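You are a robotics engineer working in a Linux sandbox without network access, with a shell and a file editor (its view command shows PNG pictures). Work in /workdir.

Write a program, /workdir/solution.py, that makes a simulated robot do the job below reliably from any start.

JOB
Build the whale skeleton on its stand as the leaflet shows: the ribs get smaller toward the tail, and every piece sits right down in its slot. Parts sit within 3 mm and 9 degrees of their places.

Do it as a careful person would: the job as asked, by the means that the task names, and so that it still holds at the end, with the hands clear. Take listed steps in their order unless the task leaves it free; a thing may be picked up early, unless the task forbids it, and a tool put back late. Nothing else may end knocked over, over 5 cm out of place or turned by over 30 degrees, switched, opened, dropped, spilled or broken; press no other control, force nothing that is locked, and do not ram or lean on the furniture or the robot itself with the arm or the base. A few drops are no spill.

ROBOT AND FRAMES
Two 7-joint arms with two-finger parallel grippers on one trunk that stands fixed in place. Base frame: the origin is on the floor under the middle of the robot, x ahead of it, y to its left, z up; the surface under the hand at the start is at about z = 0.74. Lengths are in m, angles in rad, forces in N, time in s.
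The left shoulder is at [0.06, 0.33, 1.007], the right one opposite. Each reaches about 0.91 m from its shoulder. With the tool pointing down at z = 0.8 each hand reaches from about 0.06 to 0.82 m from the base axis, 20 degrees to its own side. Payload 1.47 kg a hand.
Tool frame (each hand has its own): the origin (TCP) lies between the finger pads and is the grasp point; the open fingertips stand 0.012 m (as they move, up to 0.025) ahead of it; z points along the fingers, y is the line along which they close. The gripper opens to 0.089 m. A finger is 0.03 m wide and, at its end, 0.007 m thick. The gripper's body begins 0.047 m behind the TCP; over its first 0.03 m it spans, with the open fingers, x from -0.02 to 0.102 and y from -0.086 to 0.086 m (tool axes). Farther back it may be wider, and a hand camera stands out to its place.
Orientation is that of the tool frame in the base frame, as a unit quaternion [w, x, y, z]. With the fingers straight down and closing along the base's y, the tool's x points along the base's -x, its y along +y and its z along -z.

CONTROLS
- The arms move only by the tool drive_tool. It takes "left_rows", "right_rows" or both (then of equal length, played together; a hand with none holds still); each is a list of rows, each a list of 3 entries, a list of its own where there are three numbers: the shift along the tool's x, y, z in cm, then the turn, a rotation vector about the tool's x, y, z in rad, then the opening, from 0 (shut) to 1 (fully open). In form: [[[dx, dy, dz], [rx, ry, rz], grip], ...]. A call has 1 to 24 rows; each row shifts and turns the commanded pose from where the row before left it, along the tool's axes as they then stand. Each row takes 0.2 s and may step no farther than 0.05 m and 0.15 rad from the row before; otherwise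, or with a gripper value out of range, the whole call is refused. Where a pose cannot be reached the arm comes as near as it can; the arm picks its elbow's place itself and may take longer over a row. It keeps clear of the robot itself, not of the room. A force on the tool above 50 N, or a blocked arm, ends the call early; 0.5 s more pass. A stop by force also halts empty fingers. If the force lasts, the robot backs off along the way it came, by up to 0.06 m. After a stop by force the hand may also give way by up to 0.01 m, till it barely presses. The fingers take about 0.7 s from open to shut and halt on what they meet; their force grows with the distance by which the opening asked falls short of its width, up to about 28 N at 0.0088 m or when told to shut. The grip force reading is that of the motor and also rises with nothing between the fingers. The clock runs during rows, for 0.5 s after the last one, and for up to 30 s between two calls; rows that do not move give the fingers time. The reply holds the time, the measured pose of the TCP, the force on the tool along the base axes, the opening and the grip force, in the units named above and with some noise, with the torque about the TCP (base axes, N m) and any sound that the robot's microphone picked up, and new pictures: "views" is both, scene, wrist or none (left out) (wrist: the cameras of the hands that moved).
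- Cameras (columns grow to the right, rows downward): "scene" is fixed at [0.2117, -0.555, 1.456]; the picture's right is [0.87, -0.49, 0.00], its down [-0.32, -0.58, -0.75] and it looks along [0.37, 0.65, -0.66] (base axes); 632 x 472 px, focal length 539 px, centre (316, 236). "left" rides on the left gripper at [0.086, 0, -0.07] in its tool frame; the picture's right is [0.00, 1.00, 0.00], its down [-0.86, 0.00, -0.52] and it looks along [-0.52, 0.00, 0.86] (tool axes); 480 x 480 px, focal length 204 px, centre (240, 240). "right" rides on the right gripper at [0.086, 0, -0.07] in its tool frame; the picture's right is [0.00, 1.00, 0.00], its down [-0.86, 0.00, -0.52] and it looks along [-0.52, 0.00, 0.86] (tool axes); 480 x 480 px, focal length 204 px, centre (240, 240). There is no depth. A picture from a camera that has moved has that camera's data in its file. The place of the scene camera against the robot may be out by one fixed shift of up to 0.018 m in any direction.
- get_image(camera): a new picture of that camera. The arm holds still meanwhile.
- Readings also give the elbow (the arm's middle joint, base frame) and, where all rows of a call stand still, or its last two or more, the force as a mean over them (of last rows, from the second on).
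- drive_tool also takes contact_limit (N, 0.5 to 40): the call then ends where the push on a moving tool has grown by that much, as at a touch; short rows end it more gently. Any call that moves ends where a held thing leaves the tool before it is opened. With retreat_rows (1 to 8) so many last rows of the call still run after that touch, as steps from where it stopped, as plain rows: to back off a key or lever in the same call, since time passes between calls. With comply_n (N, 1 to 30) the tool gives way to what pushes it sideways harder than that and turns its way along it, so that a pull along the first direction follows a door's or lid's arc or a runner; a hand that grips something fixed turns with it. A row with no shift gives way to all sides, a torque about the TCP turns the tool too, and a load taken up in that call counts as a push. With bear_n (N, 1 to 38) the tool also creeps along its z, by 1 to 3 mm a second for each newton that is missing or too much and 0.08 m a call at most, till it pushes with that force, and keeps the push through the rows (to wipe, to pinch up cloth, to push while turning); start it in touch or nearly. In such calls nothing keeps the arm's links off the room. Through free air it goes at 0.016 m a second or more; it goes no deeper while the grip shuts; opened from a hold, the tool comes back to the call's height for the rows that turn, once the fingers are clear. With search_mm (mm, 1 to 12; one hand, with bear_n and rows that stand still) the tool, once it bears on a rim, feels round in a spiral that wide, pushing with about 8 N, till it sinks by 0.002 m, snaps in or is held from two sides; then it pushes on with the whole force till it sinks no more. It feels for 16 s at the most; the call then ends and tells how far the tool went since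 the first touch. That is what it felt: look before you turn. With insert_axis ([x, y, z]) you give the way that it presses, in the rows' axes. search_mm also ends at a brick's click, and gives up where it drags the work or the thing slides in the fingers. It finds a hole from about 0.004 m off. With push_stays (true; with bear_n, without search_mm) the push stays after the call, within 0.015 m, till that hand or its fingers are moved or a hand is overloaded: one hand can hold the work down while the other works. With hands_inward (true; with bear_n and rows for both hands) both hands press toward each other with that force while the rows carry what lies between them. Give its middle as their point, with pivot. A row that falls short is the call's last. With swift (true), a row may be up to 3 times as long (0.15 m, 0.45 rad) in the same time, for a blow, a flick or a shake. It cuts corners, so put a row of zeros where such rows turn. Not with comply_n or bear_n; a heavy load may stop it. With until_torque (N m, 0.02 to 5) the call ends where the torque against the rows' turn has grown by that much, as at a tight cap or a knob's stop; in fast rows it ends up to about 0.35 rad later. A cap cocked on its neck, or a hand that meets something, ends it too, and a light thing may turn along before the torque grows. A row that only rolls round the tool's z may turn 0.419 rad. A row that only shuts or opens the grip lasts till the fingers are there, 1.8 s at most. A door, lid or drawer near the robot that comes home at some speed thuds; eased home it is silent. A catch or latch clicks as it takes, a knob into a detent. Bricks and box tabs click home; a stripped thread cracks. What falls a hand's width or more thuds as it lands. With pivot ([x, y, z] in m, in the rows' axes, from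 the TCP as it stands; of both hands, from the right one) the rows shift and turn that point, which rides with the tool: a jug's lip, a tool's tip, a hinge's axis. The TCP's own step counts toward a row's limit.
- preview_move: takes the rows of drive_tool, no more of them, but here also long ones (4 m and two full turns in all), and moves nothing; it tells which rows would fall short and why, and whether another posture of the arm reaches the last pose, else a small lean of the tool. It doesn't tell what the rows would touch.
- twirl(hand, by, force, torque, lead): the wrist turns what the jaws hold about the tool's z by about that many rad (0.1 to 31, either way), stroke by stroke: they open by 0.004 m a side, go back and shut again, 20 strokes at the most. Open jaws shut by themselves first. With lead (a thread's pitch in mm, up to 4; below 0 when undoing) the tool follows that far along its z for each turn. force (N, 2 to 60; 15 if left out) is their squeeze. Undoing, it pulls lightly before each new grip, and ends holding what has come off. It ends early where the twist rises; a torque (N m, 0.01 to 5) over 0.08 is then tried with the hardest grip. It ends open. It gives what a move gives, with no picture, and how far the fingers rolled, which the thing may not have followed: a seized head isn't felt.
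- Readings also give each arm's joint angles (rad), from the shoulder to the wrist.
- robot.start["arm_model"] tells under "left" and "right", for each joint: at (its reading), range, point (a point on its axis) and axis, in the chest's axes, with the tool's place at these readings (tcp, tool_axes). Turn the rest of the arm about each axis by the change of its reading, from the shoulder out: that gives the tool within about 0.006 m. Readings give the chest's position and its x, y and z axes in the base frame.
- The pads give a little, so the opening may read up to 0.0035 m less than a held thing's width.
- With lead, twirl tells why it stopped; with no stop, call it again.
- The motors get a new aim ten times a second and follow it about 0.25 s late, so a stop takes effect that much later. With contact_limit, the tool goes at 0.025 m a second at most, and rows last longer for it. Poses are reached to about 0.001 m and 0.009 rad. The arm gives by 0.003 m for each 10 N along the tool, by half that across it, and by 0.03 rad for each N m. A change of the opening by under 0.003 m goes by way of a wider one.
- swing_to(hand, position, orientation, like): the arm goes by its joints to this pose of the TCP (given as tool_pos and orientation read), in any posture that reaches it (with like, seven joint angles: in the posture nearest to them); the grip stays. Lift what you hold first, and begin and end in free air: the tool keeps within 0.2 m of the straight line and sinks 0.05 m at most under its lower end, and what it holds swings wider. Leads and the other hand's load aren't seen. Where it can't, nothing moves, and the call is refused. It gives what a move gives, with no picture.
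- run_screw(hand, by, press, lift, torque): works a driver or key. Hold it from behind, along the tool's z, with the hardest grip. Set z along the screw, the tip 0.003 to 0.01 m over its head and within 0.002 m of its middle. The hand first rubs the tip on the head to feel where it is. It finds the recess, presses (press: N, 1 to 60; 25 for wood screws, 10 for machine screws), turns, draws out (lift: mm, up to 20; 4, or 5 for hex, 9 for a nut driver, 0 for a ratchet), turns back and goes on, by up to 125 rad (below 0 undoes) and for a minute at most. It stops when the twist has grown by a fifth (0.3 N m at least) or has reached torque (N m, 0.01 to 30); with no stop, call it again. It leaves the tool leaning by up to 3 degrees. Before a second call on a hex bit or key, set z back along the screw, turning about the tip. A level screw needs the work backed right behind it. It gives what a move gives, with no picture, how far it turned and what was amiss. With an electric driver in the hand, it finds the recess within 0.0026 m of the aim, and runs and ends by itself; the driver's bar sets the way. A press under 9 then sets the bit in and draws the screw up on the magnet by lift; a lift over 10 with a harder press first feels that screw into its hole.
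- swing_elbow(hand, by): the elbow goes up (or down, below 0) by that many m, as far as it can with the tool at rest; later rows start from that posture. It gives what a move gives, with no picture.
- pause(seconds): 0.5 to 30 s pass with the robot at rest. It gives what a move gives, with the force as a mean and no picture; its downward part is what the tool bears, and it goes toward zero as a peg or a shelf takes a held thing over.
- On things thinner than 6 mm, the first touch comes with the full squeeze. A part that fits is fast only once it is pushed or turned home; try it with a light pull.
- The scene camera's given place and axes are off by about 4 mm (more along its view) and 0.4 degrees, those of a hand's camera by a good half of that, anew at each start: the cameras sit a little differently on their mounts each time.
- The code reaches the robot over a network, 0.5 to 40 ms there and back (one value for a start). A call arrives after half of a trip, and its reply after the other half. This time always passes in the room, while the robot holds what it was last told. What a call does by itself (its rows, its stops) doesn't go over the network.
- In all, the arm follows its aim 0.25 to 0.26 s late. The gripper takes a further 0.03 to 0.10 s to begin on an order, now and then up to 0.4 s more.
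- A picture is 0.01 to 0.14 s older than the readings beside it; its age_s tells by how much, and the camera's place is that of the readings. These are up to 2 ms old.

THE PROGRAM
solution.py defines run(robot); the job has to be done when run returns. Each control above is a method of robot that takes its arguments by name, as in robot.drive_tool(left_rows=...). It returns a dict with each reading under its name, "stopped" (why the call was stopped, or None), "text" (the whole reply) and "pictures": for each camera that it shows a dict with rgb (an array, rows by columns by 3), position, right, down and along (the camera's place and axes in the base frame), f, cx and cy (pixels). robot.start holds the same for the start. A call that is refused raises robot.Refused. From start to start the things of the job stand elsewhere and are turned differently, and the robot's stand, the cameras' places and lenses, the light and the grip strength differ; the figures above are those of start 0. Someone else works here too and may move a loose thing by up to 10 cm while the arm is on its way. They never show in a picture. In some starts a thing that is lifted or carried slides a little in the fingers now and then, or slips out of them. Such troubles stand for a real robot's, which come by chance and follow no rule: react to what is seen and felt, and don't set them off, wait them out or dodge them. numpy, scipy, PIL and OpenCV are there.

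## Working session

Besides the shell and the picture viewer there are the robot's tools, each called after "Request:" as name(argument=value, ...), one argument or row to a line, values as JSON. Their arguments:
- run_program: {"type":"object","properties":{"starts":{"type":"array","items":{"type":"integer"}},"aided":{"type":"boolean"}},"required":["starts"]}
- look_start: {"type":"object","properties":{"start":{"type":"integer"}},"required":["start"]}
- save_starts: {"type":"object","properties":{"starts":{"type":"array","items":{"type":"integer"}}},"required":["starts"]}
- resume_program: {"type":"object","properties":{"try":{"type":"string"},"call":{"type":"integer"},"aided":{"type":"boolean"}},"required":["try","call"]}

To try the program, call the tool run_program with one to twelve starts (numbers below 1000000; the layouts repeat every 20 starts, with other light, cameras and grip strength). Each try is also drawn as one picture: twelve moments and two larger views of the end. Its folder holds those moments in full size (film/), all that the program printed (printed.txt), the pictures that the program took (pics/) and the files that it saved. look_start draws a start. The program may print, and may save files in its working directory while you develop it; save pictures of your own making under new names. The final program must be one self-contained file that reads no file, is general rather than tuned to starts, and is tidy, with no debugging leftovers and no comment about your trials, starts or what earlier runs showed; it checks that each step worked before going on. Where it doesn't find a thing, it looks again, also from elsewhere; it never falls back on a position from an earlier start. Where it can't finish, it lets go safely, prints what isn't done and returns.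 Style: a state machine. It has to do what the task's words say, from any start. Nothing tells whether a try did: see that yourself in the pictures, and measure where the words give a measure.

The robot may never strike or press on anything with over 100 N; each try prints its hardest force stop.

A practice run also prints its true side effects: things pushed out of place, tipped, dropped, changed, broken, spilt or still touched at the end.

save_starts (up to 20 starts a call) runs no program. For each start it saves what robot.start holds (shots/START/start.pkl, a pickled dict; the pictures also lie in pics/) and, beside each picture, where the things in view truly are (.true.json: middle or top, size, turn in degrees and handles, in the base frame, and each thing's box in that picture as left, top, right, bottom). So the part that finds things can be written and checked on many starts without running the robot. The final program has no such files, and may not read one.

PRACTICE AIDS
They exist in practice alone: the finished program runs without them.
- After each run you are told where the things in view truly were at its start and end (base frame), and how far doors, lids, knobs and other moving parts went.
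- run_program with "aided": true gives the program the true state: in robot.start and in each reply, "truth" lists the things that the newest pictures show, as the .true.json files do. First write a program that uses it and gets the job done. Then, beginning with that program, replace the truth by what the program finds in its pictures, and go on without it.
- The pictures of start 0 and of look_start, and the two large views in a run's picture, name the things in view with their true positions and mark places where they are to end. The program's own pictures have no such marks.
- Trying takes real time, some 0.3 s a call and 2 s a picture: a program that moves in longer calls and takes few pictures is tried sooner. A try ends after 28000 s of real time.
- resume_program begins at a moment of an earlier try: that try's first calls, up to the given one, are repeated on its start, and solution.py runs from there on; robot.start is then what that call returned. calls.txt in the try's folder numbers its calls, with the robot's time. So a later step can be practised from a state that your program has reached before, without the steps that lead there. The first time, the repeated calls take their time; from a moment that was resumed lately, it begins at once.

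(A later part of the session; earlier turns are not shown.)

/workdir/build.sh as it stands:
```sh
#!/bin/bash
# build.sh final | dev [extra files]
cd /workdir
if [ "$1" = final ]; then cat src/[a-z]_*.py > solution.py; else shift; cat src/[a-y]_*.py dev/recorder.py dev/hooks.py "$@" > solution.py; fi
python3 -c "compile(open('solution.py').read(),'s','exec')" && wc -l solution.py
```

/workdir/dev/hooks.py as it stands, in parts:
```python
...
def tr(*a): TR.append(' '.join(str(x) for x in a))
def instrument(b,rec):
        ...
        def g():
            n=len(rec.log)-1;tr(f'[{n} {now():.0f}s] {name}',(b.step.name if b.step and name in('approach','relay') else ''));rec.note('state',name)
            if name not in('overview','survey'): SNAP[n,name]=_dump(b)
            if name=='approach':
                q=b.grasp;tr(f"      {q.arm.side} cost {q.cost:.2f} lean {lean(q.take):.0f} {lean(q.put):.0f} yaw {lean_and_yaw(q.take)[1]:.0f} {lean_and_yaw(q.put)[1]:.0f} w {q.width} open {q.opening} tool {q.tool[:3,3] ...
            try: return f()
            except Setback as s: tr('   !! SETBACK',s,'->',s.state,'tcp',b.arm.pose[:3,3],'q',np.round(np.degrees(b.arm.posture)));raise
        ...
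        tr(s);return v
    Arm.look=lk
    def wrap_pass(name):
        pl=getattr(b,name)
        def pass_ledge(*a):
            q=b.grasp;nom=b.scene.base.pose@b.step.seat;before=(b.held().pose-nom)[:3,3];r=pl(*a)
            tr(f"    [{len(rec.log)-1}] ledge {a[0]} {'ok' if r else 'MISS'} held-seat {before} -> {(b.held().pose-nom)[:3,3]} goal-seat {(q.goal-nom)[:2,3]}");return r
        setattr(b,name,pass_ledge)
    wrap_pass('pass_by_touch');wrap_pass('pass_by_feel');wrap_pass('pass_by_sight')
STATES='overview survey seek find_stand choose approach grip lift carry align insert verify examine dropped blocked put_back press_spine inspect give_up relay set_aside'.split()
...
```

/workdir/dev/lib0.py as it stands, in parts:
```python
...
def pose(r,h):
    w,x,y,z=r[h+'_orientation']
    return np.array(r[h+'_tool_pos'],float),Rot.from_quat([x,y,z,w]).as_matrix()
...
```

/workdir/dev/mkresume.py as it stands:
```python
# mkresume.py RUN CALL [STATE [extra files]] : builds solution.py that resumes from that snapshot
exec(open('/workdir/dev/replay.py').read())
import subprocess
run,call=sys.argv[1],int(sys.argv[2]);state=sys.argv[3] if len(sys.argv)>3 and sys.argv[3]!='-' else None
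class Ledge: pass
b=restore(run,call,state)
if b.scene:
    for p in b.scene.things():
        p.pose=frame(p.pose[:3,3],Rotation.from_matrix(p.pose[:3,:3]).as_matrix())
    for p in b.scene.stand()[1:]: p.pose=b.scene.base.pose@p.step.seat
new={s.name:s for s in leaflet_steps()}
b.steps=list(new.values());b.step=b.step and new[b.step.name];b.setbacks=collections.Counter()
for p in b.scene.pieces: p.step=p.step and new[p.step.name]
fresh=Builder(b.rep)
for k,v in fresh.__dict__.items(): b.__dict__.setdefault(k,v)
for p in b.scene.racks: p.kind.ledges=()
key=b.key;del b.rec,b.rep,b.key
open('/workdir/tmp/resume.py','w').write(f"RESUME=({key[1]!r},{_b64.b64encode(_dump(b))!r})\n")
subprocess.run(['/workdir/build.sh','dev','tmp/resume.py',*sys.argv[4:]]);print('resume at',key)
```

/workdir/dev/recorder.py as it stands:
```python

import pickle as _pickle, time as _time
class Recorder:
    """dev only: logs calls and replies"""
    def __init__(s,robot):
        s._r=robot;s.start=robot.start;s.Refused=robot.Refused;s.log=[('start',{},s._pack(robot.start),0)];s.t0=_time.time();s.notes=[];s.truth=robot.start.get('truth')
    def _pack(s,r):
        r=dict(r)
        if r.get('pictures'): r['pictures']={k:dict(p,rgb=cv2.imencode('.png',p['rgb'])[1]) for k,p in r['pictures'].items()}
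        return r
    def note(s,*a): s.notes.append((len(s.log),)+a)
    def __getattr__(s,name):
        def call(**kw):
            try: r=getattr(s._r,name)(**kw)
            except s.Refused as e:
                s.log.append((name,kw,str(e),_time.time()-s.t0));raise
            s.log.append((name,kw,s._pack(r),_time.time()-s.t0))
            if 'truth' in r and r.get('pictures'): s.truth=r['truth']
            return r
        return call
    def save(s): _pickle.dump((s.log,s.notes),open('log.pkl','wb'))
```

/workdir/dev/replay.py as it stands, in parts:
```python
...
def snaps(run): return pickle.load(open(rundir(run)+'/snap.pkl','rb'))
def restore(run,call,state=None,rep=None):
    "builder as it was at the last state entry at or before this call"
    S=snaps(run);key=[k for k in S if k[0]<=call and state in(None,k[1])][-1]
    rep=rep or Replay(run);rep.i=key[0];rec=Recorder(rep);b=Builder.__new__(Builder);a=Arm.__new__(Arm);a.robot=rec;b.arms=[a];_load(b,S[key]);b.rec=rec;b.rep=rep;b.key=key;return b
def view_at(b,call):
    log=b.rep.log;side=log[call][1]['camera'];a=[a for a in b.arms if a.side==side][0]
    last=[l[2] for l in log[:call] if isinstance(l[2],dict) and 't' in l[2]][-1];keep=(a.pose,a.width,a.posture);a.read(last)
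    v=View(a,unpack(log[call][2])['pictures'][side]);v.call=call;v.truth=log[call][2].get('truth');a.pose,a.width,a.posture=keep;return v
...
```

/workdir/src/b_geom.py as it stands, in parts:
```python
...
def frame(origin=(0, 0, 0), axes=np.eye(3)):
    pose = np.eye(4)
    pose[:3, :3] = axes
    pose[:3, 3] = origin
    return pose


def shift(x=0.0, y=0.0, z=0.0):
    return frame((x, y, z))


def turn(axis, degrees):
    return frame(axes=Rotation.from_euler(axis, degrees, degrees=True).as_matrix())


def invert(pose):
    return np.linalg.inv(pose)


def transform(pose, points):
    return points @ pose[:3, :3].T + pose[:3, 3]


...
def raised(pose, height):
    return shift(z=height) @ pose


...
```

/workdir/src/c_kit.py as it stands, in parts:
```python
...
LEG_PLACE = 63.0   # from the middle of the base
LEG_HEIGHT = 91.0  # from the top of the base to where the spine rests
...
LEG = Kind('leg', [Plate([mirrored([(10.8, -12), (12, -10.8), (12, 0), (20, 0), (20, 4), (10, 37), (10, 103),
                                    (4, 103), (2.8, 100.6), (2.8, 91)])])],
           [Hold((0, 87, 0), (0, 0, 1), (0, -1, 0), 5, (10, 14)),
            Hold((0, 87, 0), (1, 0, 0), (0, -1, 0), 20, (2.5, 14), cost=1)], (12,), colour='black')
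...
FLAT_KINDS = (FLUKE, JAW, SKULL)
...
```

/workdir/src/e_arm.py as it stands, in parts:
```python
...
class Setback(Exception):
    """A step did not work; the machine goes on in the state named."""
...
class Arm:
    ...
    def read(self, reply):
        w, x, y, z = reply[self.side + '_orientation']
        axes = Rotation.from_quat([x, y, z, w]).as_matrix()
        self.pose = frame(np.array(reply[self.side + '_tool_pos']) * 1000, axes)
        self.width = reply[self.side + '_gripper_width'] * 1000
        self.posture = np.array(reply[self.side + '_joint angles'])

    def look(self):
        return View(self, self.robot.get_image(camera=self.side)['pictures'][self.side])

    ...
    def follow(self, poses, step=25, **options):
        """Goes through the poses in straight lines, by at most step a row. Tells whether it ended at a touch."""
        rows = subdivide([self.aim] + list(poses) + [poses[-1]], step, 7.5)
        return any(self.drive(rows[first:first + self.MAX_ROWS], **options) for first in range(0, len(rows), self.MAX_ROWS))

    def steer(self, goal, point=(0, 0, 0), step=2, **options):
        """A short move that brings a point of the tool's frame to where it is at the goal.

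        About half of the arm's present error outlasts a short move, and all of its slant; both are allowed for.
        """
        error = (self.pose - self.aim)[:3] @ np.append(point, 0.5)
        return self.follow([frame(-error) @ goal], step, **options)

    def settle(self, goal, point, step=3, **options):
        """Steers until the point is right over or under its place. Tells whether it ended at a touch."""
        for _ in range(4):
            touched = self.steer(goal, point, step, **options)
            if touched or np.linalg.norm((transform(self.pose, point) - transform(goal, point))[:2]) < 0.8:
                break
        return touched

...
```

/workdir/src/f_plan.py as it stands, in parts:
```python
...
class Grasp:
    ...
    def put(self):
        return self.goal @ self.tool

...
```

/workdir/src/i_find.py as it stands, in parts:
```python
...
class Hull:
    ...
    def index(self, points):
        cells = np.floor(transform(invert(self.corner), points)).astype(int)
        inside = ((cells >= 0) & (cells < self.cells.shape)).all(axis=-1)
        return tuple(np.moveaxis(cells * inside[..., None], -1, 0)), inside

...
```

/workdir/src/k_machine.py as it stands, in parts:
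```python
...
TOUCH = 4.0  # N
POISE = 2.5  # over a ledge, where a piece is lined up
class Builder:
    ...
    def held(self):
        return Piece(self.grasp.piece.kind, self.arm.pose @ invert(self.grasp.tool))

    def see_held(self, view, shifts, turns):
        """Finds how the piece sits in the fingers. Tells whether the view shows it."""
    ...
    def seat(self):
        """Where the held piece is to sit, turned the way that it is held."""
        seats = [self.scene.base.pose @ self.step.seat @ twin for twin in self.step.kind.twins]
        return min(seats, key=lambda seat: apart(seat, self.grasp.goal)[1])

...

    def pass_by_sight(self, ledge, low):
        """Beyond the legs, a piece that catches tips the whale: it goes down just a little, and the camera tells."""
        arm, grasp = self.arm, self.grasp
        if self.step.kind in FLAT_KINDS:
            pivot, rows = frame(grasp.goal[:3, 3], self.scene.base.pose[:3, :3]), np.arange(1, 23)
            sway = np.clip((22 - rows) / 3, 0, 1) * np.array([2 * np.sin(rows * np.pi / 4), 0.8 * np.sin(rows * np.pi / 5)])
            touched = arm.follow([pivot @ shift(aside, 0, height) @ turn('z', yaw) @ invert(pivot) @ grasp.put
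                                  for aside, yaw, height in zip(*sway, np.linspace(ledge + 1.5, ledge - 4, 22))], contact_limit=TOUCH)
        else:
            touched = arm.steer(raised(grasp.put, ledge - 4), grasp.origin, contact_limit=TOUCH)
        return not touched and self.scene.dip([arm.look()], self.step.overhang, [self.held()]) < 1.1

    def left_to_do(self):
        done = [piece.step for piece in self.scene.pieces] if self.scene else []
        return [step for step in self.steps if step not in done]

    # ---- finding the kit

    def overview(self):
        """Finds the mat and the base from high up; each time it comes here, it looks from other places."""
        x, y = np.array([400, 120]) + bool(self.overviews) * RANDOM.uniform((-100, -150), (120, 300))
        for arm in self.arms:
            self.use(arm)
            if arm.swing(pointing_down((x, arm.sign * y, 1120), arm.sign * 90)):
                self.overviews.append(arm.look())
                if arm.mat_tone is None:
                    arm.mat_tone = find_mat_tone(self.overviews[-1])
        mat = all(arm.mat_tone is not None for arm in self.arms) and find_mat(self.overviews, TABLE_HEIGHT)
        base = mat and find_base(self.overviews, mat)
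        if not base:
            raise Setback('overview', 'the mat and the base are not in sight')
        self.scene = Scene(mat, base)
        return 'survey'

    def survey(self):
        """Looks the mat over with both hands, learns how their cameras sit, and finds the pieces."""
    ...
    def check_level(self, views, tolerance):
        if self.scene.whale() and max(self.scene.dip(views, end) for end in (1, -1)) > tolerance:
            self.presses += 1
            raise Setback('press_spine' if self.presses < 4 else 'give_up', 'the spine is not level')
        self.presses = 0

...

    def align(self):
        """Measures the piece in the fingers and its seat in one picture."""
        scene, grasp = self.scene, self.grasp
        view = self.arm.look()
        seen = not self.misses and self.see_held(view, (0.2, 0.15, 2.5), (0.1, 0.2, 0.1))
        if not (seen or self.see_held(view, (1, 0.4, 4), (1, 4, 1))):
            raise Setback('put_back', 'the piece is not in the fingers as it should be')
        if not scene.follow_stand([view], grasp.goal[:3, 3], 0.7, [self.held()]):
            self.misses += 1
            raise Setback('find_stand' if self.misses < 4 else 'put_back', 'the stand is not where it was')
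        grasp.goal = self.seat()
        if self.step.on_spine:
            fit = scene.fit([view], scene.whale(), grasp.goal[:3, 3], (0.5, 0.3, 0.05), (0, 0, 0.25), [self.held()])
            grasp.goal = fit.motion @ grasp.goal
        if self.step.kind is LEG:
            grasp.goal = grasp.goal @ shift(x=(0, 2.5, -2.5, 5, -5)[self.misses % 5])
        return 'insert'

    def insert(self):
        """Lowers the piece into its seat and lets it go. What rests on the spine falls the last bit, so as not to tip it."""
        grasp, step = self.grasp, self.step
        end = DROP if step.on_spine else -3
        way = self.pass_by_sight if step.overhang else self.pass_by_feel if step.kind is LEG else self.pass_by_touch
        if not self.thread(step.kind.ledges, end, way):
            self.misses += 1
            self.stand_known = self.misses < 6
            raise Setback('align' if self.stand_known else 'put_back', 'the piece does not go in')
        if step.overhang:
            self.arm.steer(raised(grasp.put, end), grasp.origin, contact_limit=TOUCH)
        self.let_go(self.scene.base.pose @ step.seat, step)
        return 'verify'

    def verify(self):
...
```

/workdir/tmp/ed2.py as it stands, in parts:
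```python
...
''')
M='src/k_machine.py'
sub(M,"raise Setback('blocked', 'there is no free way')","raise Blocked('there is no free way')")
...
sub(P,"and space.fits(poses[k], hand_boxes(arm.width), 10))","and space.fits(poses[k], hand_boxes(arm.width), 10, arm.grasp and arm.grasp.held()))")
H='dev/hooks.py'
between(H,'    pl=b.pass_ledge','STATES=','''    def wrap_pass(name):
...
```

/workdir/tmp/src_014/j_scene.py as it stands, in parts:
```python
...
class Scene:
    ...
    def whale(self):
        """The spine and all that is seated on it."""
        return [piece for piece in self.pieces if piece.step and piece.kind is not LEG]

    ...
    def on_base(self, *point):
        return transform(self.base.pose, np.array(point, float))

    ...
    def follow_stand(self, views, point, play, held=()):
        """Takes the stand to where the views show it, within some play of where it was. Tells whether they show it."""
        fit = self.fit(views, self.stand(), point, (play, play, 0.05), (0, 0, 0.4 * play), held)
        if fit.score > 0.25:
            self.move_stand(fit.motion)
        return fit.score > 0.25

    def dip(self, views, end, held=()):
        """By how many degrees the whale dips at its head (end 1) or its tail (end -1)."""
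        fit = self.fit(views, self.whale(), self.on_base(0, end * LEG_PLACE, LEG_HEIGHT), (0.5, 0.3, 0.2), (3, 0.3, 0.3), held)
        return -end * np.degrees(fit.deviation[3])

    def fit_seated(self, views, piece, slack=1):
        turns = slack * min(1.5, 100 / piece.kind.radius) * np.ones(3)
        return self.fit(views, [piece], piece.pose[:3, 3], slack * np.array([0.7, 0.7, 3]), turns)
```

View /workdir/tmp/a.png

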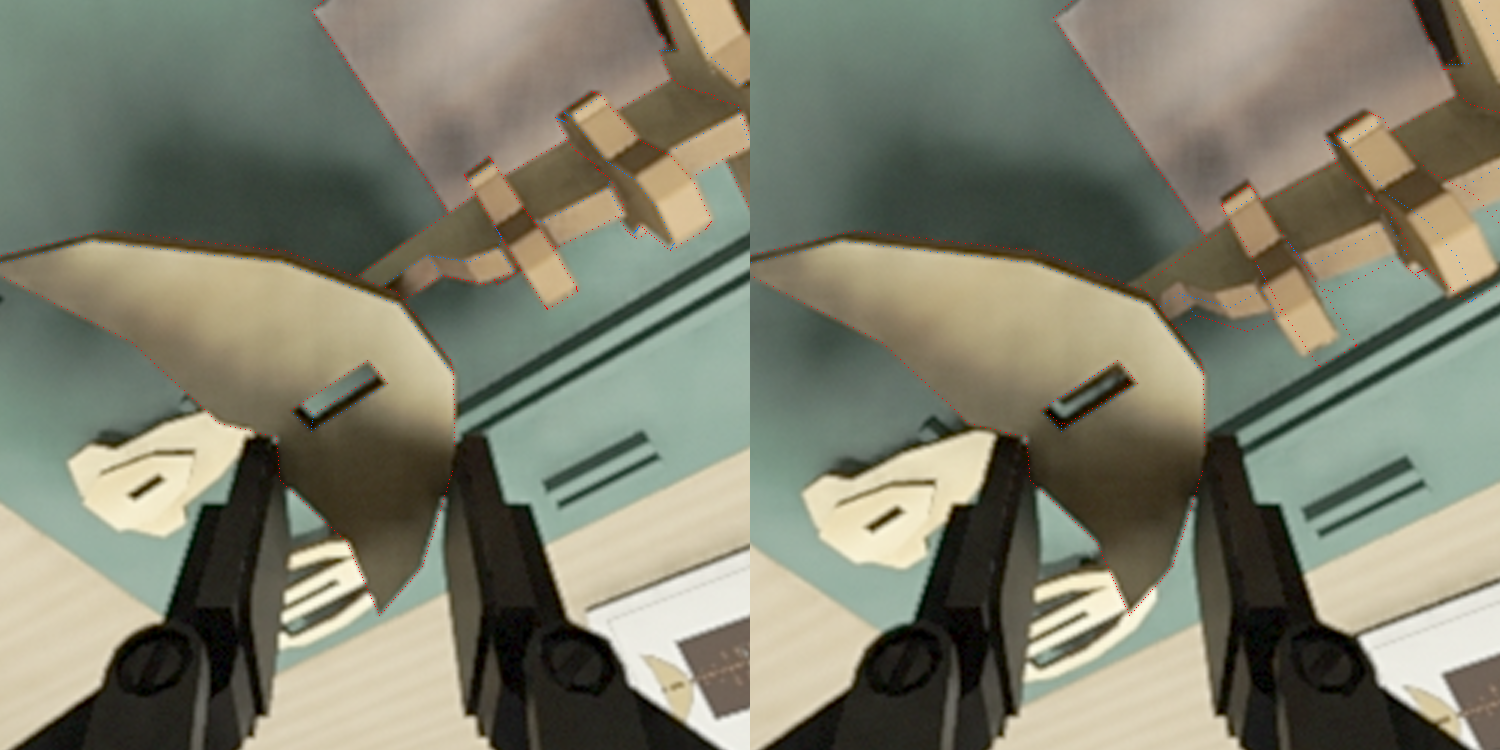

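```bash
cd /workdir && cat > tmp/exp_flat.py <<'E'
def dev_setup(b,rec):
    def insert():
        arm,grasp=b.arm,b.grasp;goal=grasp.goal;ledge=b.step.kind.ledges[0]
        for dx,dy,yaw in [(0,0,0),(0.8,0,0),(-0.8,0,0),(1.5,0.8,0.5),(-1.5,-0.8,-0.5)]:
            grasp.goal=goal@shift(dx,dy,0)@turn('z',yaw)
            arm.settle(raised(grasp.put,ledge+2.5),grasp.origin,contact_limit=TOUCH)
            t=arm.steer(raised(grasp.put,ledge-2.5),grasp.origin,contact_limit=TOUCH)
            tr('try',dx,dy,yaw,'touch',t,(b.held().pose-goal)[:3,3])
            for aside in (0,2,4,2,0,-2,-4,-2,0):
                if aside or arm.aim[2,3]-grasp.put[2,3]>0: arm.follow([raised(grasp.goal@shift(x=aside)@grasp.tool,ledge-2.5)],0.7)
                v=arm.look()
                fit=b.scene.fit([v],b.scene.whale(),b.scene.on_base(0,b.step.overhang*63,91),(0.7,0.5,0.2),(3,1.5,1),[b.held()])
                tr('   sweep',aside,(b.held().pose-goal)[:3,3],'tail x',(transform(fit.motion,goal[:3,3])-goal[:3,3]))
                if abs(np.degrees(fit.deviation[3]))<0.7: break
            arm.follow([raised(grasp.put,ledge+12)],3);b.align();goal=grasp.goal
        return 'end'
    b.insert=insert
E
python3 dev/mkresume.py 018_start10 322 insert tmp/exp_flat.py; sed -n 618,620p runs/018_start10/calls.txt
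```

```text
1970 solution.py
resume at (322, 'insert')
618 1016.1 s drive_tool
619 1016.1 s get_image
620 1018.2 s drive_tool
```

Request:
resume_program(
  try="018_start10",
  call=619,
  aided=true,
)

```text
start 10: the program ran to its end; ended at 1128 s after 114 calls; force stops 0; side effects: whale flukes is still touched; picture: runs/019_start10/film.png
truly, at the start (base frame, m): stand leg middle [0.59, 0.22, 0.807], turned -90.0 degrees; stand leg middle [0.59, 0.145, 0.807], turned -90.0 degrees; whale spine middle [0.65, 0.065, 0.771], turned -90.0 degrees; flipper piece middle [0.59, -0.03, 0.787], turned -90.0 degrees; large rib middle [0.39, 0.4, 0.797], turned -90.0 degrees; large rib middle [0.47, 0.31, 0.797], turned -90.0 degrees; large rib middle [0.55, 0.4, 0.797], turned -90.0 degrees; medium rib middle [0.47, 0.405, 0.789], turned -90.0 degrees; medium rib middle [0.55, 0.305, 0.789], turned -90.0 degrees; small rib middle [0.39, 0.305, 0.781], turned -90.0 degrees; small rib middle [0.63, 0.36, 0.781], turned -90.0 degrees; wide tail bone middle [0.38, 0.21, 0.772], turned -90.0 degrees; wide tail bone middle [0.38, 0.06, 0.772], turned -90.0 degrees; wide tail bone middle [0.38, -0.015, 0.772], turned -90.0 degrees; narrow tail bone middle [0.38, 0.135, 0.768], turned -90.0 degrees; narrow tail bone middle [0.38, -0.085, 0.768], turned -90.0 degrees
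truly, at the end (base frame, m): stand leg middle [0.485, -0.003, 0.817], turned 180.0 degrees; stand leg middle [0.485, 0.123, 0.817], turned 180.0 degrees; whale spine middle [0.485, 0.065, 0.861], turned -90.0 degrees; flipper piece middle [0.484, 0.15, 0.854], turned 0.0 degrees; large rib middle [0.484, 0.096, 0.855], turned -180.0 degrees; large rib middle [0.485, 0.113, 0.853], turned 0.0 degrees; large rib middle [0.485, 0.131, 0.851], turned -180.0 degrees; medium rib middle [0.485, 0.078, 0.863], turned -180.0 degrees; medium rib middle [0.485, 0.06, 0.864], turned 1.0 degrees; small rib middle [0.485, 0.024, 0.871], turned 0.0 degrees; small rib middle [0.485, 0.042, 0.871], turned 1.0 degrees; wide tail bone middle [0.485, 0.006, 0.88], turned 0.0 degrees; wide tail bone middle [0.485, -0.013, 0.878], turned -179.0 degrees; wide tail bone middle [0.485, -0.031, 0.875], turned -180.0 degrees; narrow tail bone middle [0.485, -0.048, 0.868], turned 0.0 degrees; narrow tail bone middle [0.485, -0.066, 0.864], turned 1.0 degrees
calls 115 real 341
```

```bash
cd /workdir && grep -v "pic " runs/019_start10/trace.txt | cut -c1-200 
```

```text
try 0 0 0 touch False [0.13 0.23 6.54]
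      fit insert       narrow tai v1 s 0.74 n826  [ 0.21 -0.19  0.07] [1.91 0.94 0.32]
   sweep 0 [0.03 0.23 6.44] tail x [ 0.64  0.08 -3.3 ]
      fit insert       narrow tai v1 s 0.77 n794  [ 0.14 -0.71  0.18] [2.09 0.78 1.28]
   sweep 2 [ 1.23 -0.47  6.74] tail x [ 2.28 -0.39 -3.51]
      fit insert       narrow tai v1 s 0.74 n804  [0.3  0.24 0.1 ] [1.57 0.92 2.29]
   sweep 4 [3.53 0.73 6.44] tail x [ 4.2   0.52 -2.69]
      fit insert       narrow tai v1 s 0.75 n828  [ 0.32 -0.32  0.18] [2.03 0.85 1.38]
   sweep 2 [1.73 0.03 6.74] tail x [ 2.63 -0.   -3.41]
      fit insert       narrow tai v1 s 0.76 n796  [ 0.39 -0.14  0.23] [ 1.93  0.85 -0.01]
   sweep 0 [-0.47  0.23  6.84] tail x [ 0.24  0.14 -3.16]
      fit insert       narrow tai v1 s 0.75 n816  [ 0.59 -0.33  0.23] [ 2.44  0.96 -0.52]
   sweep -2 [-1.27 -0.07  6.24] tail x [-0.48  0.05 -4.06]
      fit insert       narrow tai v1 s 0.76 n760  [ 0.31 -0.75  0.11] [ 2.15  0.59 -1.66]
   sweep -4 [-3.57 -0.57  6.64] tail x [-2.69 -0.39 -3.66]
      fit insert       narrow tai v1 s 0.75 n825  [ 0.39 -0.68  0.13] [ 2.11  0.71 -1.15]
   sweep -2 [-2.47 -0.37  6.54] tail x [-1.74 -0.35 -3.57]
      fit insert       narrow tai v1 s 0.77 n791  [ 0.31 -0.77  0.22] [2.4  0.88 0.52]
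   sweep 0 [ 0.13 -0.47  6.24] tail x [ 1.09 -0.41 -4.01]
[21 1037s] align 
      fit see_held     fluke      v1 s 0.88 n283  [-0.01 -0.04 -0.02] [ 0.03  0.09 -0.03]
      fit follow_stand base       v1 s 0.79 n1089 [ 0.51 -0.38 -0.  ] [ 0.   -0.    0.02]
      fit align        narrow tai v1 s 0.73 n852  [ 0.02 -0.06 -0.01] [-0.   -0.   -0.02]
try 0.8 0 0 touch False [1.2  0.16 6.18]
      fit insert       narrow tai v1 s 0.76 n831  [-0.12  0.2   0.26] [ 2.35 -1.14  0.68]
   sweep 0 [1.2  0.26 6.18] tail x [ 1.25  0.56 -3.86]
      fit insert       narrow tai v1 s 0.76 n829  [-0.06 -0.27  0.2 ] [ 2.14 -0.98  1.88]
   sweep 2 [ 3.2  -0.24  6.48] tail x [ 3.38  0.1  -3.55]
      fit insert       narrow tai v1 s 0.73 n832  [ 0.08 -0.38 -0.06] [ 1.66 -1.29  2.43]
   sweep 4 [ 4.8  -0.34  5.98] tail x [ 4.54 -0.07 -2.93]
      fit insert       narrow tai v1 s 0.75 n829  [-0.01  0.41  0.26] [ 2.11 -1.08  1.99]
   sweep 2 [3.5  0.46 6.58] tail x [ 3.65  0.78 -3.43]
      fit insert       narrow tai v1 s 0.75 n830  [ 0.03 -0.13  0.22] [ 2.47 -1.04  0.48]
   sweep 0 [ 1.   -0.04  5.98] tail x [ 1.03  0.25 -4.13]
      fit insert       narrow tai v1 s 0.76 n827  [-0.36  0.28  0.26] [ 2.15 -1.13 -0.53]
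   sweep -2 [-1.1   0.36  6.58] tail x [-1.12  0.61 -3.54]
      fit insert       narrow tai v1 s 0.77 n822  [-0.44 -0.53  0.13] [ 2.45 -1.18 -1.63]
   sweep -4 [-2.9  -0.24  5.78] tail x [-3.13 -0.12 -4.21]
      fit insert       narrow tai v1 s 0.76 n822  [-0.05 -0.04  0.24] [ 2.29 -1.1  -1.06]
   sweep -2 [-1.6   0.16  6.18] tail x [-1.75  0.32 -3.81]
      fit insert       narrow tai v1 s 0.74 n836  [-0.25  0.35  0.15] [ 1.45 -1.21 -0.01]
   sweep 0 [0.3  0.46 6.68] tail x [-0.11  0.55 -2.4 ]
[43 1058s] align 
      fit see_held     fluke      v1 s 0.88 n283  [-0.   -0.03  0.01] [ 0.03  0.09 -0.03]
      fit follow_stand base       v1 s 0.78 n1115 [-0.02  0.18 -0.01] [-0.   -0.    0.07]
      fit align        narrow tai v1 s 0.73 n856  [ 0.02 -0.02 -0.02] [-0.   -0.    0.02]
try -0.8 0 0 touch False [-0.67 -0.39  6.69]
      fit insert       narrow tai v1 s 0.75 n825  [ 0.02 -0.07  0.12] [2.03 0.98 0.25]
   sweep 0 [-0.67 -0.39  6.29] tail x [ 0.31  0.22 -3.46]
      fit insert       narrow tai v1 s 0.76 n830  [0.09 0.5  0.26] [1.98 1.04 1.52]
   sweep 2 [1.43 0.21 6.79] tail x [ 2.62  0.82 -3.24]
      fit insert       narrow tai v1 s 0.74 n837  [ 0.13  1.04 -0.  ] [1.07 0.62 2.13]
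   sweep 4 [2.93 0.91 6.99] tail x [ 3.81  1.25 -1.91]
      fit insert       narrow tai v1 s 0.75 n828  [0.18 0.75 0.25] [2.19 0.92 1.66]
   sweep 2 [1.83 0.61 6.19] tail x [ 2.97  1.11 -3.64]
      fit insert       narrow tai v1 s 0.75 n826  [ 0.35 -0.06  0.25] [2.15 0.85 0.36]
   sweep 0 [-0.27 -0.39  6.59] tail x [ 0.87  0.26 -3.54]
      fit insert       narrow tai v1 s 0.76 n792  [0.26 0.43 0.19] [ 1.95  0.53 -0.95]
   sweep -2 [-2.47  0.11  6.79] tail x [-1.49  0.73 -3.24]
      fit insert       narrow tai v1 s 0.76 n777  [0.1  0.21 0.13] [ 2.27  0.48 -1.92]
   sweep -4 [-4.37 -0.09  6.29] tail x [-3.35  0.61 -3.84]
      fit insert       narrow tai v1 s 0.75 n817  [0.08 0.46 0.08] [ 2.11  0.83 -0.74]
   sweep -2 [-2.17  0.31  6.29] tail x [-1.34  0.78 -3.62]
      fit insert       narrow tai v1 s 0.76 n825  [ 0.2  -0.18  0.15] [2.06 0.71 0.39]
   sweep 0 [-0.27 -0.39  6.39] tail x [ 0.77  0.12 -3.48]
[66 1081s] align 
      fit see_held     fluke      v1 s 0.88 n283  [ 0.02 -0.01  0.02] [ 0.02  0.08 -0.02]
      fit follow_stand base       v1 s 0.80 n1097 [ 0.26 -0.05 -0.01] [-0.   -0.   -0.01]
      fit align        narrow tai v1 s 0.75 n842  [ 0.03 -0.04 -0.02] [-0. -0. -0.]
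try 1.5 0.8 0.5 touch False [1.83 0.   6.73]
      fit insert       narrow tai v1 s 0.77 n825  [-0.29 -0.85  0.16] [ 2.   -0.62  0.87]
   sweep 0 [1.73 0.1  6.73] tail x [ 1.33 -0.55 -3.36]
      fit insert       narrow tai v1 s 0.74 n832  [-0.22 -0.3   0.18] [ 1.78 -0.45  1.88]
   sweep 2 [3.33 0.6  7.23] tail x [ 3.16  0.   -2.94]
      fit insert       narrow tai v1 s 0.75 n827  [0.06 0.11 0.1 ] [ 1.02 -0.73  2.78]
   sweep 4 [5.53 1.1  7.63] tail x [ 5.05  0.36 -1.67]
      fit insert       narrow tai v1 s 0.75 n824  [-0.09 -0.11  0.13] [ 1.76 -0.57  2.39]
   sweep 2 [4.43 0.8  7.23] tail x [ 4.21  0.22 -2.94]
      fit insert       narrow tai v1 s 0.76 n836  [ 0.18 -0.46  0.13] [ 1.42 -0.6   1.04]
   sweep 0 [2.53 0.4  7.73] tail x [ 2.1  -0.26 -2.36]
      fit insert       narrow tai v1 s 0.78 n825  [-0.02 -0.34  0.09] [ 1.36 -0.61 -0.29]
   sweep -2 [0.13 0.6  7.73] tail x [-0.46 -0.16 -2.31]
      fit insert       narrow tai v1 s 0.77 n822  [-0.07 -0.05  0.17] [ 1.81 -0.78 -1.62]
   sweep -4 [-2.17  1.    7.03] tail x [-2.81  0.25 -3.03]
      fit insert       narrow tai v1 s 0.78 n831  [-0.17 -0.62  0.1 ] [ 1.66 -0.67 -0.53]
   sweep -2 [-0.37  0.4   7.13] tail x [-1.   -0.39 -2.84]
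      fit insert       narrow tai v1 s 0.77 n832  [-0.27 -0.86  0.11] [ 1.94 -0.51  1.23]
   sweep 0 [2.33 0.1  6.73] tail x [ 1.97 -0.55 -3.31]
[89 1104s] align 
      fit see_held     fluke      v1 s 0.88 n283  [ 0.05  0.   -0.05] [ 0.02  0.09 -0.01]
      fit follow_stand base       v1 s 0.77 n1133 [ 0.15 -0.12 -0.  ] [0.   0.   0.13]
      fit align        narrow tai v1 s 0.73 n871  [ 0.01 -0.04 -0.01] [-0.   -0.   -0.04]
try -1.5 -0.8 -0.5 touch False [-1.43 -0.66  6.95]
      fit insert       narrow tai v1 s 0.77 n802  [-0.12 -0.1   0.14] [1.71 0.63 0.26]
   sweep 0 [-1.41 -0.62  7.06] tail x [ 0.24  0.14 -2.87]
      fit insert       narrow tai v1 s 0.76 n828  [ 0.09 -0.71  0.16] [2.04 0.61 1.04]
   sweep 2 [ 0.09 -1.22  6.66] tail x [ 1.83 -0.4  -3.44]
      fit insert       narrow tai v1 s 0.76 n824  [ 0.31 -1.04  0.13] [2.25 0.44 2.95]
   sweep 4 [ 3.39 -1.42  6.36] tail x [ 5.44 -0.56 -3.85]
      fit insert       narrow tai v1 s 0.76 n829  [ 0.15 -0.53  0.25] [2.01 0.51 1.23]
   sweep 2 [ 0.46 -1.07  6.76] tail x [ 2.25 -0.21 -3.3 ]
      fit insert       narrow tai v1 s 0.76 n823  [-0.04 -0.78  0.22] [1.64 0.56 0.31]
   sweep 0 [-1.31 -1.42  7.46] tail x [ 0.43 -0.55 -2.67]
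      fit insert       narrow tai v1 s 0.76 n805  [ 0.03 -0.86  0.15] [ 2.07  0.37 -0.7 ]
   sweep -2 [-2.83 -1.46  6.45] tail x [-1.26 -0.55 -3.49]
      fit insert       narrow tai v1 s 0.75 n776  [-0.05 -0.39  0.06] [ 1.71  0.5  -1.97]
   sweep -4 [-5.14 -1.07  7.16] tail x [-3.59 -0.1  -2.94]
      fit insert       narrow tai v1 s 0.76 n792  [ 0.09 -0.77  0.11] [ 1.71  0.55 -0.55]
   sweep -2 [-2.61 -1.42  7.26] tail x [-0.95 -0.52 -2.89]
      fit insert       narrow tai v1 s 0.76 n826  [ 0.23 -0.22  0.18] [1.88 0.61 0.77]
   sweep 0 [-0.24 -0.77  6.86] tail x [ 1.51  0.06 -3.13]
[113 1128s] align 
      fit see_held     fluke      v1 s 0.86 n283  [ 0.04 -0.03 -0.05] [ 0.02  0.08 -0.02]
      fit follow_stand base       v1 s 0.78 n1091 [ 0.27 -0.21 -0.  ] [0.   0.   0.11]
      fit align        narrow tai v1 s 0.74 n828  [ 0.04 -0.07 -0.02] [-0.   -0.   -0.04]
```

```bash
cd /workdir && cat > tmp/v1.py <<'E'
exec(open('/workdir/dev/replay.py').read())
for k in snaps('019_start10'):
    if k[1]!='align': continue
    b=restore('019_start10',k[0],'align');v=view_at(b,k[0]+1);sc=b.scene;g=b.seat()
    for roll in (0,1.0):
        f=sc.fit([v],sc.whale(),g[:3,3],(0.7,0.5,0.3),(0.3*roll,roll,0.4),[b.held()]);print(k,roll,round(f.score,2),f.deviation[:3],np.degrees(f.deviation[3:]),f.doubt[:3],np.degrees(f.doubt[3:]),f.motion@g[:,3])
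E
python3 tmp/v1.py
```

```text
(21, 'align') 0 0.73 [ 0.57 -0.41 -0.15] [ 0. -0.  0.] [0.1  0.06 0.1 ] [0.   0.   0.06] [ 484.79 -104.01  854.83    1.  ]
(21, 'align') 1.0 0.75 [ 0.62 -0.49 -0.34] [ 0.39 -0.23  0.09] [0.11 0.07 0.15] [0.08 0.14 0.07] [ 484.83 -104.08  854.64    1.  ]
(43, 'align') 0 0.73 [ 0.03  0.21 -0.15] [-0.   -0.    0.08] [0.1  0.05 0.1 ] [0.   0.   0.06] [ 484.76 -103.76  854.83    1.  ]
(43, 'align') 1.0 0.73 [ 0.08  0.17 -0.32] [ 0.19 -0.09  0.1 ] [0.1  0.06 0.15] [0.08 0.13 0.06] [ 484.81 -103.81  854.66    1.  ]
(66, 'align') 0 0.74 [ 0.34 -0.03 -0.17] [-0.   -0.   -0.02] [0.1  0.05 0.09] [0.   0.   0.06] [ 485.04 -103.82  854.79    1.  ]
(66, 'align') 1.0 0.75 [ 0.33 -0.04 -0.14] [ 0.09 -0.25 -0.02] [0.11 0.06 0.16] [0.08 0.13 0.07] [ 485.03 -103.83  854.82    1.  ]
(89, 'align') 0 0.73 [ 0.18 -0.13 -0.1 ] [ 0.   -0.    0.08] [0.1  0.05 0.09] [0.   0.   0.06] [ 485.14 -103.97  854.85    1.  ]
(89, 'align') 1.0 0.74 [ 0.23 -0.15 -0.32] [ 0.25 -0.11  0.12] [0.1  0.06 0.15] [0.08 0.12 0.06] [ 485.19 -103.99  854.64    1.  ]
(113, 'align') 0 0.74 [ 0.33 -0.21 -0.16] [-0.   -0.    0.07] [0.1  0.05 0.1 ] [0.   0.   0.06] [ 485.44 -104.17  854.79    1.  ]
(113, 'align') 1.0 0.74 [ 0.33 -0.23 -0.19] [ 0.07 -0.26  0.04] [0.11 0.06 0.17] [0.09 0.13 0.07] [ 485.44 -104.19  854.76    1.  ]
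```

```bash
cd /workdir && python3 - <<'E'
def sub(f,a,b):
    s=open(f).read();assert s.count(a)==1,(f,a,s.count(a));open(f,'w').write(s.replace(a,b))
f='src/j_scene.py'
s=open(f).read();i,j=s.index('    def dip('),s.index('    def fit_seated')
s=s[:i]+'''    def slant(self, views, end, held=()):
        """By how many degrees the whale dips at its head (end 1) or its tail (end -1), and rolls toward the base's x."""
        fit = self.fit(views, self.whale(), self.on_base(0, end * LEG_PLACE, LEG_HEIGHT), (0.5, 0.4, 0.2), (3, 0.8, 0.5), held)
        return np.degrees(fit.deviation[3:5]) * [-end, 1]

'''+s[j:];open(f,'w').write(s)
f='src/k_machine.py'
s=open(f).read();i,j=s.index('    def pass_by_sight('),s.index('    def left_to_do')
s=s[:i]+'''    def pass_by_sight(self, ledge, low):
        """Beyond the legs, a piece that catches tips the whale: it goes down just a little, and the camera tells."""
        touched = self.arm.steer(raised(self.grasp.put, ledge - 4), self.grasp.origin, contact_limit=TOUCH)
        return not touched and self.scene.slant([self.arm.look()], self.step.overhang, [self.held()])[0] < 1.1

    def pass_by_tapping(self, ledge, low):
        """A slot with little play is tried on its post again and again; the whale rolls toward the side that catches."""
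        arm, grasp, aside = self.arm, self.grasp, 0
        for _ in range(8):
            touched = arm.steer(raised(grasp.put, ledge - 3), grasp.origin, contact_limit=TOUCH)
            if ledge < grasp.piece.kind.depth and not touched:  # the upper post guides it, so only its heading can be off
                pivot = frame(grasp.goal[:3, 3])
                arm.follow([pivot @ turn('z', yaw) @ invert(pivot) @ arm.aim for yaw in 1.3 * np.sin(np.arange(1, 17) * np.pi / 8)])
            dip, roll = self.scene.slant([arm.look()], self.step.overhang, [self.held()])
            if dip < 0.9 and not touched:
                return True
            arm.follow([raised(grasp.put, ledge + POISE)], 2)
            aside += 0.35 * np.sign(roll)
            self.take_aim(arm.look())
            grasp.goal = frame(aside * self.scene.base.pose[:3, 0]) @ grasp.goal
            arm.settle(raised(grasp.put, ledge + POISE), grasp.origin, contact_limit=TOUCH)
        return False

    def take_aim(self, view):
        """Puts the held piece's goal where the view shows its seat."""
        scene, grasp = self.scene, self.grasp
        if not scene.follow_stand([view], grasp.goal[:3, 3], 0.7, [self.held()]):
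            self.misses += 1
            raise Setback('find_stand' if self.misses < 6 else 'put_back', 'the stand is not where it was')
        grasp.goal = self.seat()
        if self.step.on_spine:
            fit = scene.fit([view], scene.whale(), grasp.goal[:3, 3], (0.5, 0.3, 0.05), (0, 0, 0.25), [self.held()])
            grasp.goal = fit.motion @ grasp.goal

'''+s[j:]
i,j=s.index('    def align('),s.index('    def insert(')
s=s[:i]+'''    def align(self):
        """Measures the piece in the fingers and its seat in one picture."""
        view = self.arm.look()
        seen = not self.misses and self.see_held(view, (0.2, 0.15, 2.5), (0.1, 0.2, 0.1))
        if not (seen or self.see_held(view, (1, 0.4, 4), (1, 4, 1))):
            raise Setback('put_back', 'the piece is not in the fingers as it should be')
        self.take_aim(view)
        if self.step.kind is LEG:
            self.grasp.goal = self.grasp.goal @ shift(x=(0, 2.5, -2.5, 5, -5)[self.misses % 5])
        return 'insert'

'''+s[j:]
open(f,'w').write(s)
sub(f,"max(self.scene.dip(views, end) for end in (1, -1))","max(self.scene.slant(views, end)[0] for end in (1, -1))")
sub(f,'''        way = self.pass_by_sight if step.overhang else self.pass_by_feel if step.kind is LEG else self.pass_by_touch
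''','''        if step.overhang:
            way = self.pass_by_tapping if step.kind in FLAT_KINDS else self.pass_by_sight
        else:
            way = self.pass_by_feel if step.kind is LEG else self.pass_by_touch
''')
sub('dev/hooks.py',"wrap_pass('pass_by_touch');","wrap_pass('pass_by_touch');wrap_pass('pass_by_tapping');")
E
python3 dev/mkresume.py 018_start10 322 insert
```

```text
1971 solution.py
resume at (322, 'insert')
```

Request:
resume_program(
  try="018_start10",
  call=619,
  aided=true,
)

```text
start 10: the program ran to its end; ended at 1495 s after 324 calls; force stops 0; side effects: none; picture: runs/020_start10/film.png
truly, at the start (base frame, m): stand leg middle [0.59, 0.22, 0.807], turned -90.0 degrees; stand leg middle [0.59, 0.145, 0.807], turned -90.0 degrees; whale spine middle [0.65, 0.065, 0.771], turned -90.0 degrees; flipper piece middle [0.59, -0.03, 0.787], turned -90.0 degrees; large rib middle [0.39, 0.4, 0.797], turned -90.0 degrees; large rib middle [0.47, 0.31, 0.797], turned -90.0 degrees; large rib middle [0.55, 0.4, 0.797], turned -90.0 degrees; medium rib middle [0.47, 0.405, 0.789], turned -90.0 degrees; medium rib middle [0.55, 0.305, 0.789], turned -90.0 degrees; small rib middle [0.39, 0.305, 0.781], turned -90.0 degrees; small rib middle [0.63, 0.36, 0.781], turned -90.0 degrees; wide tail bone middle [0.38, 0.21, 0.772], turned -90.0 degrees; wide tail bone middle [0.38, 0.06, 0.772], turned -90.0 degrees; wide tail bone middle [0.38, -0.015, 0.772], turned -90.0 degrees; narrow tail bone middle [0.38, 0.135, 0.768], turned -90.0 degrees; narrow tail bone middle [0.38, -0.085, 0.768], turned -90.0 degrees
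truly, at the end (base frame, m): stand leg middle [0.485, 0.123, 0.817], turned 180.0 degrees; whale spine middle [0.485, 0.065, 0.861], turned -90.0 degrees; flipper piece middle [0.485, 0.15, 0.854], turned 0.0 degrees; large rib middle [0.485, 0.096, 0.854], turned 180.0 degrees; large rib middle [0.485, 0.114, 0.853], turned 0.0 degrees; large rib middle [0.485, 0.132, 0.851], turned -180.0 degrees; medium rib middle [0.485, 0.078, 0.863], turned -180.0 degrees; medium rib middle [0.485, 0.06, 0.864], turned 0.0 degrees; whale jaw middle [0.485, 0.218, 0.865], turned -89.0 degrees; whale skull middle [0.527, -0.229, 0.764], turned -90.0 degrees
jaw, insert: the piece does not go in
jaw, align: the stand is not where it was
jaw, insert: the piece does not go in
jaw, examine: the jaw is 7 mm and 11 degrees off
jaw, insert: the piece does not go in
Not done: jaw, skull
calls 325 real 989
```

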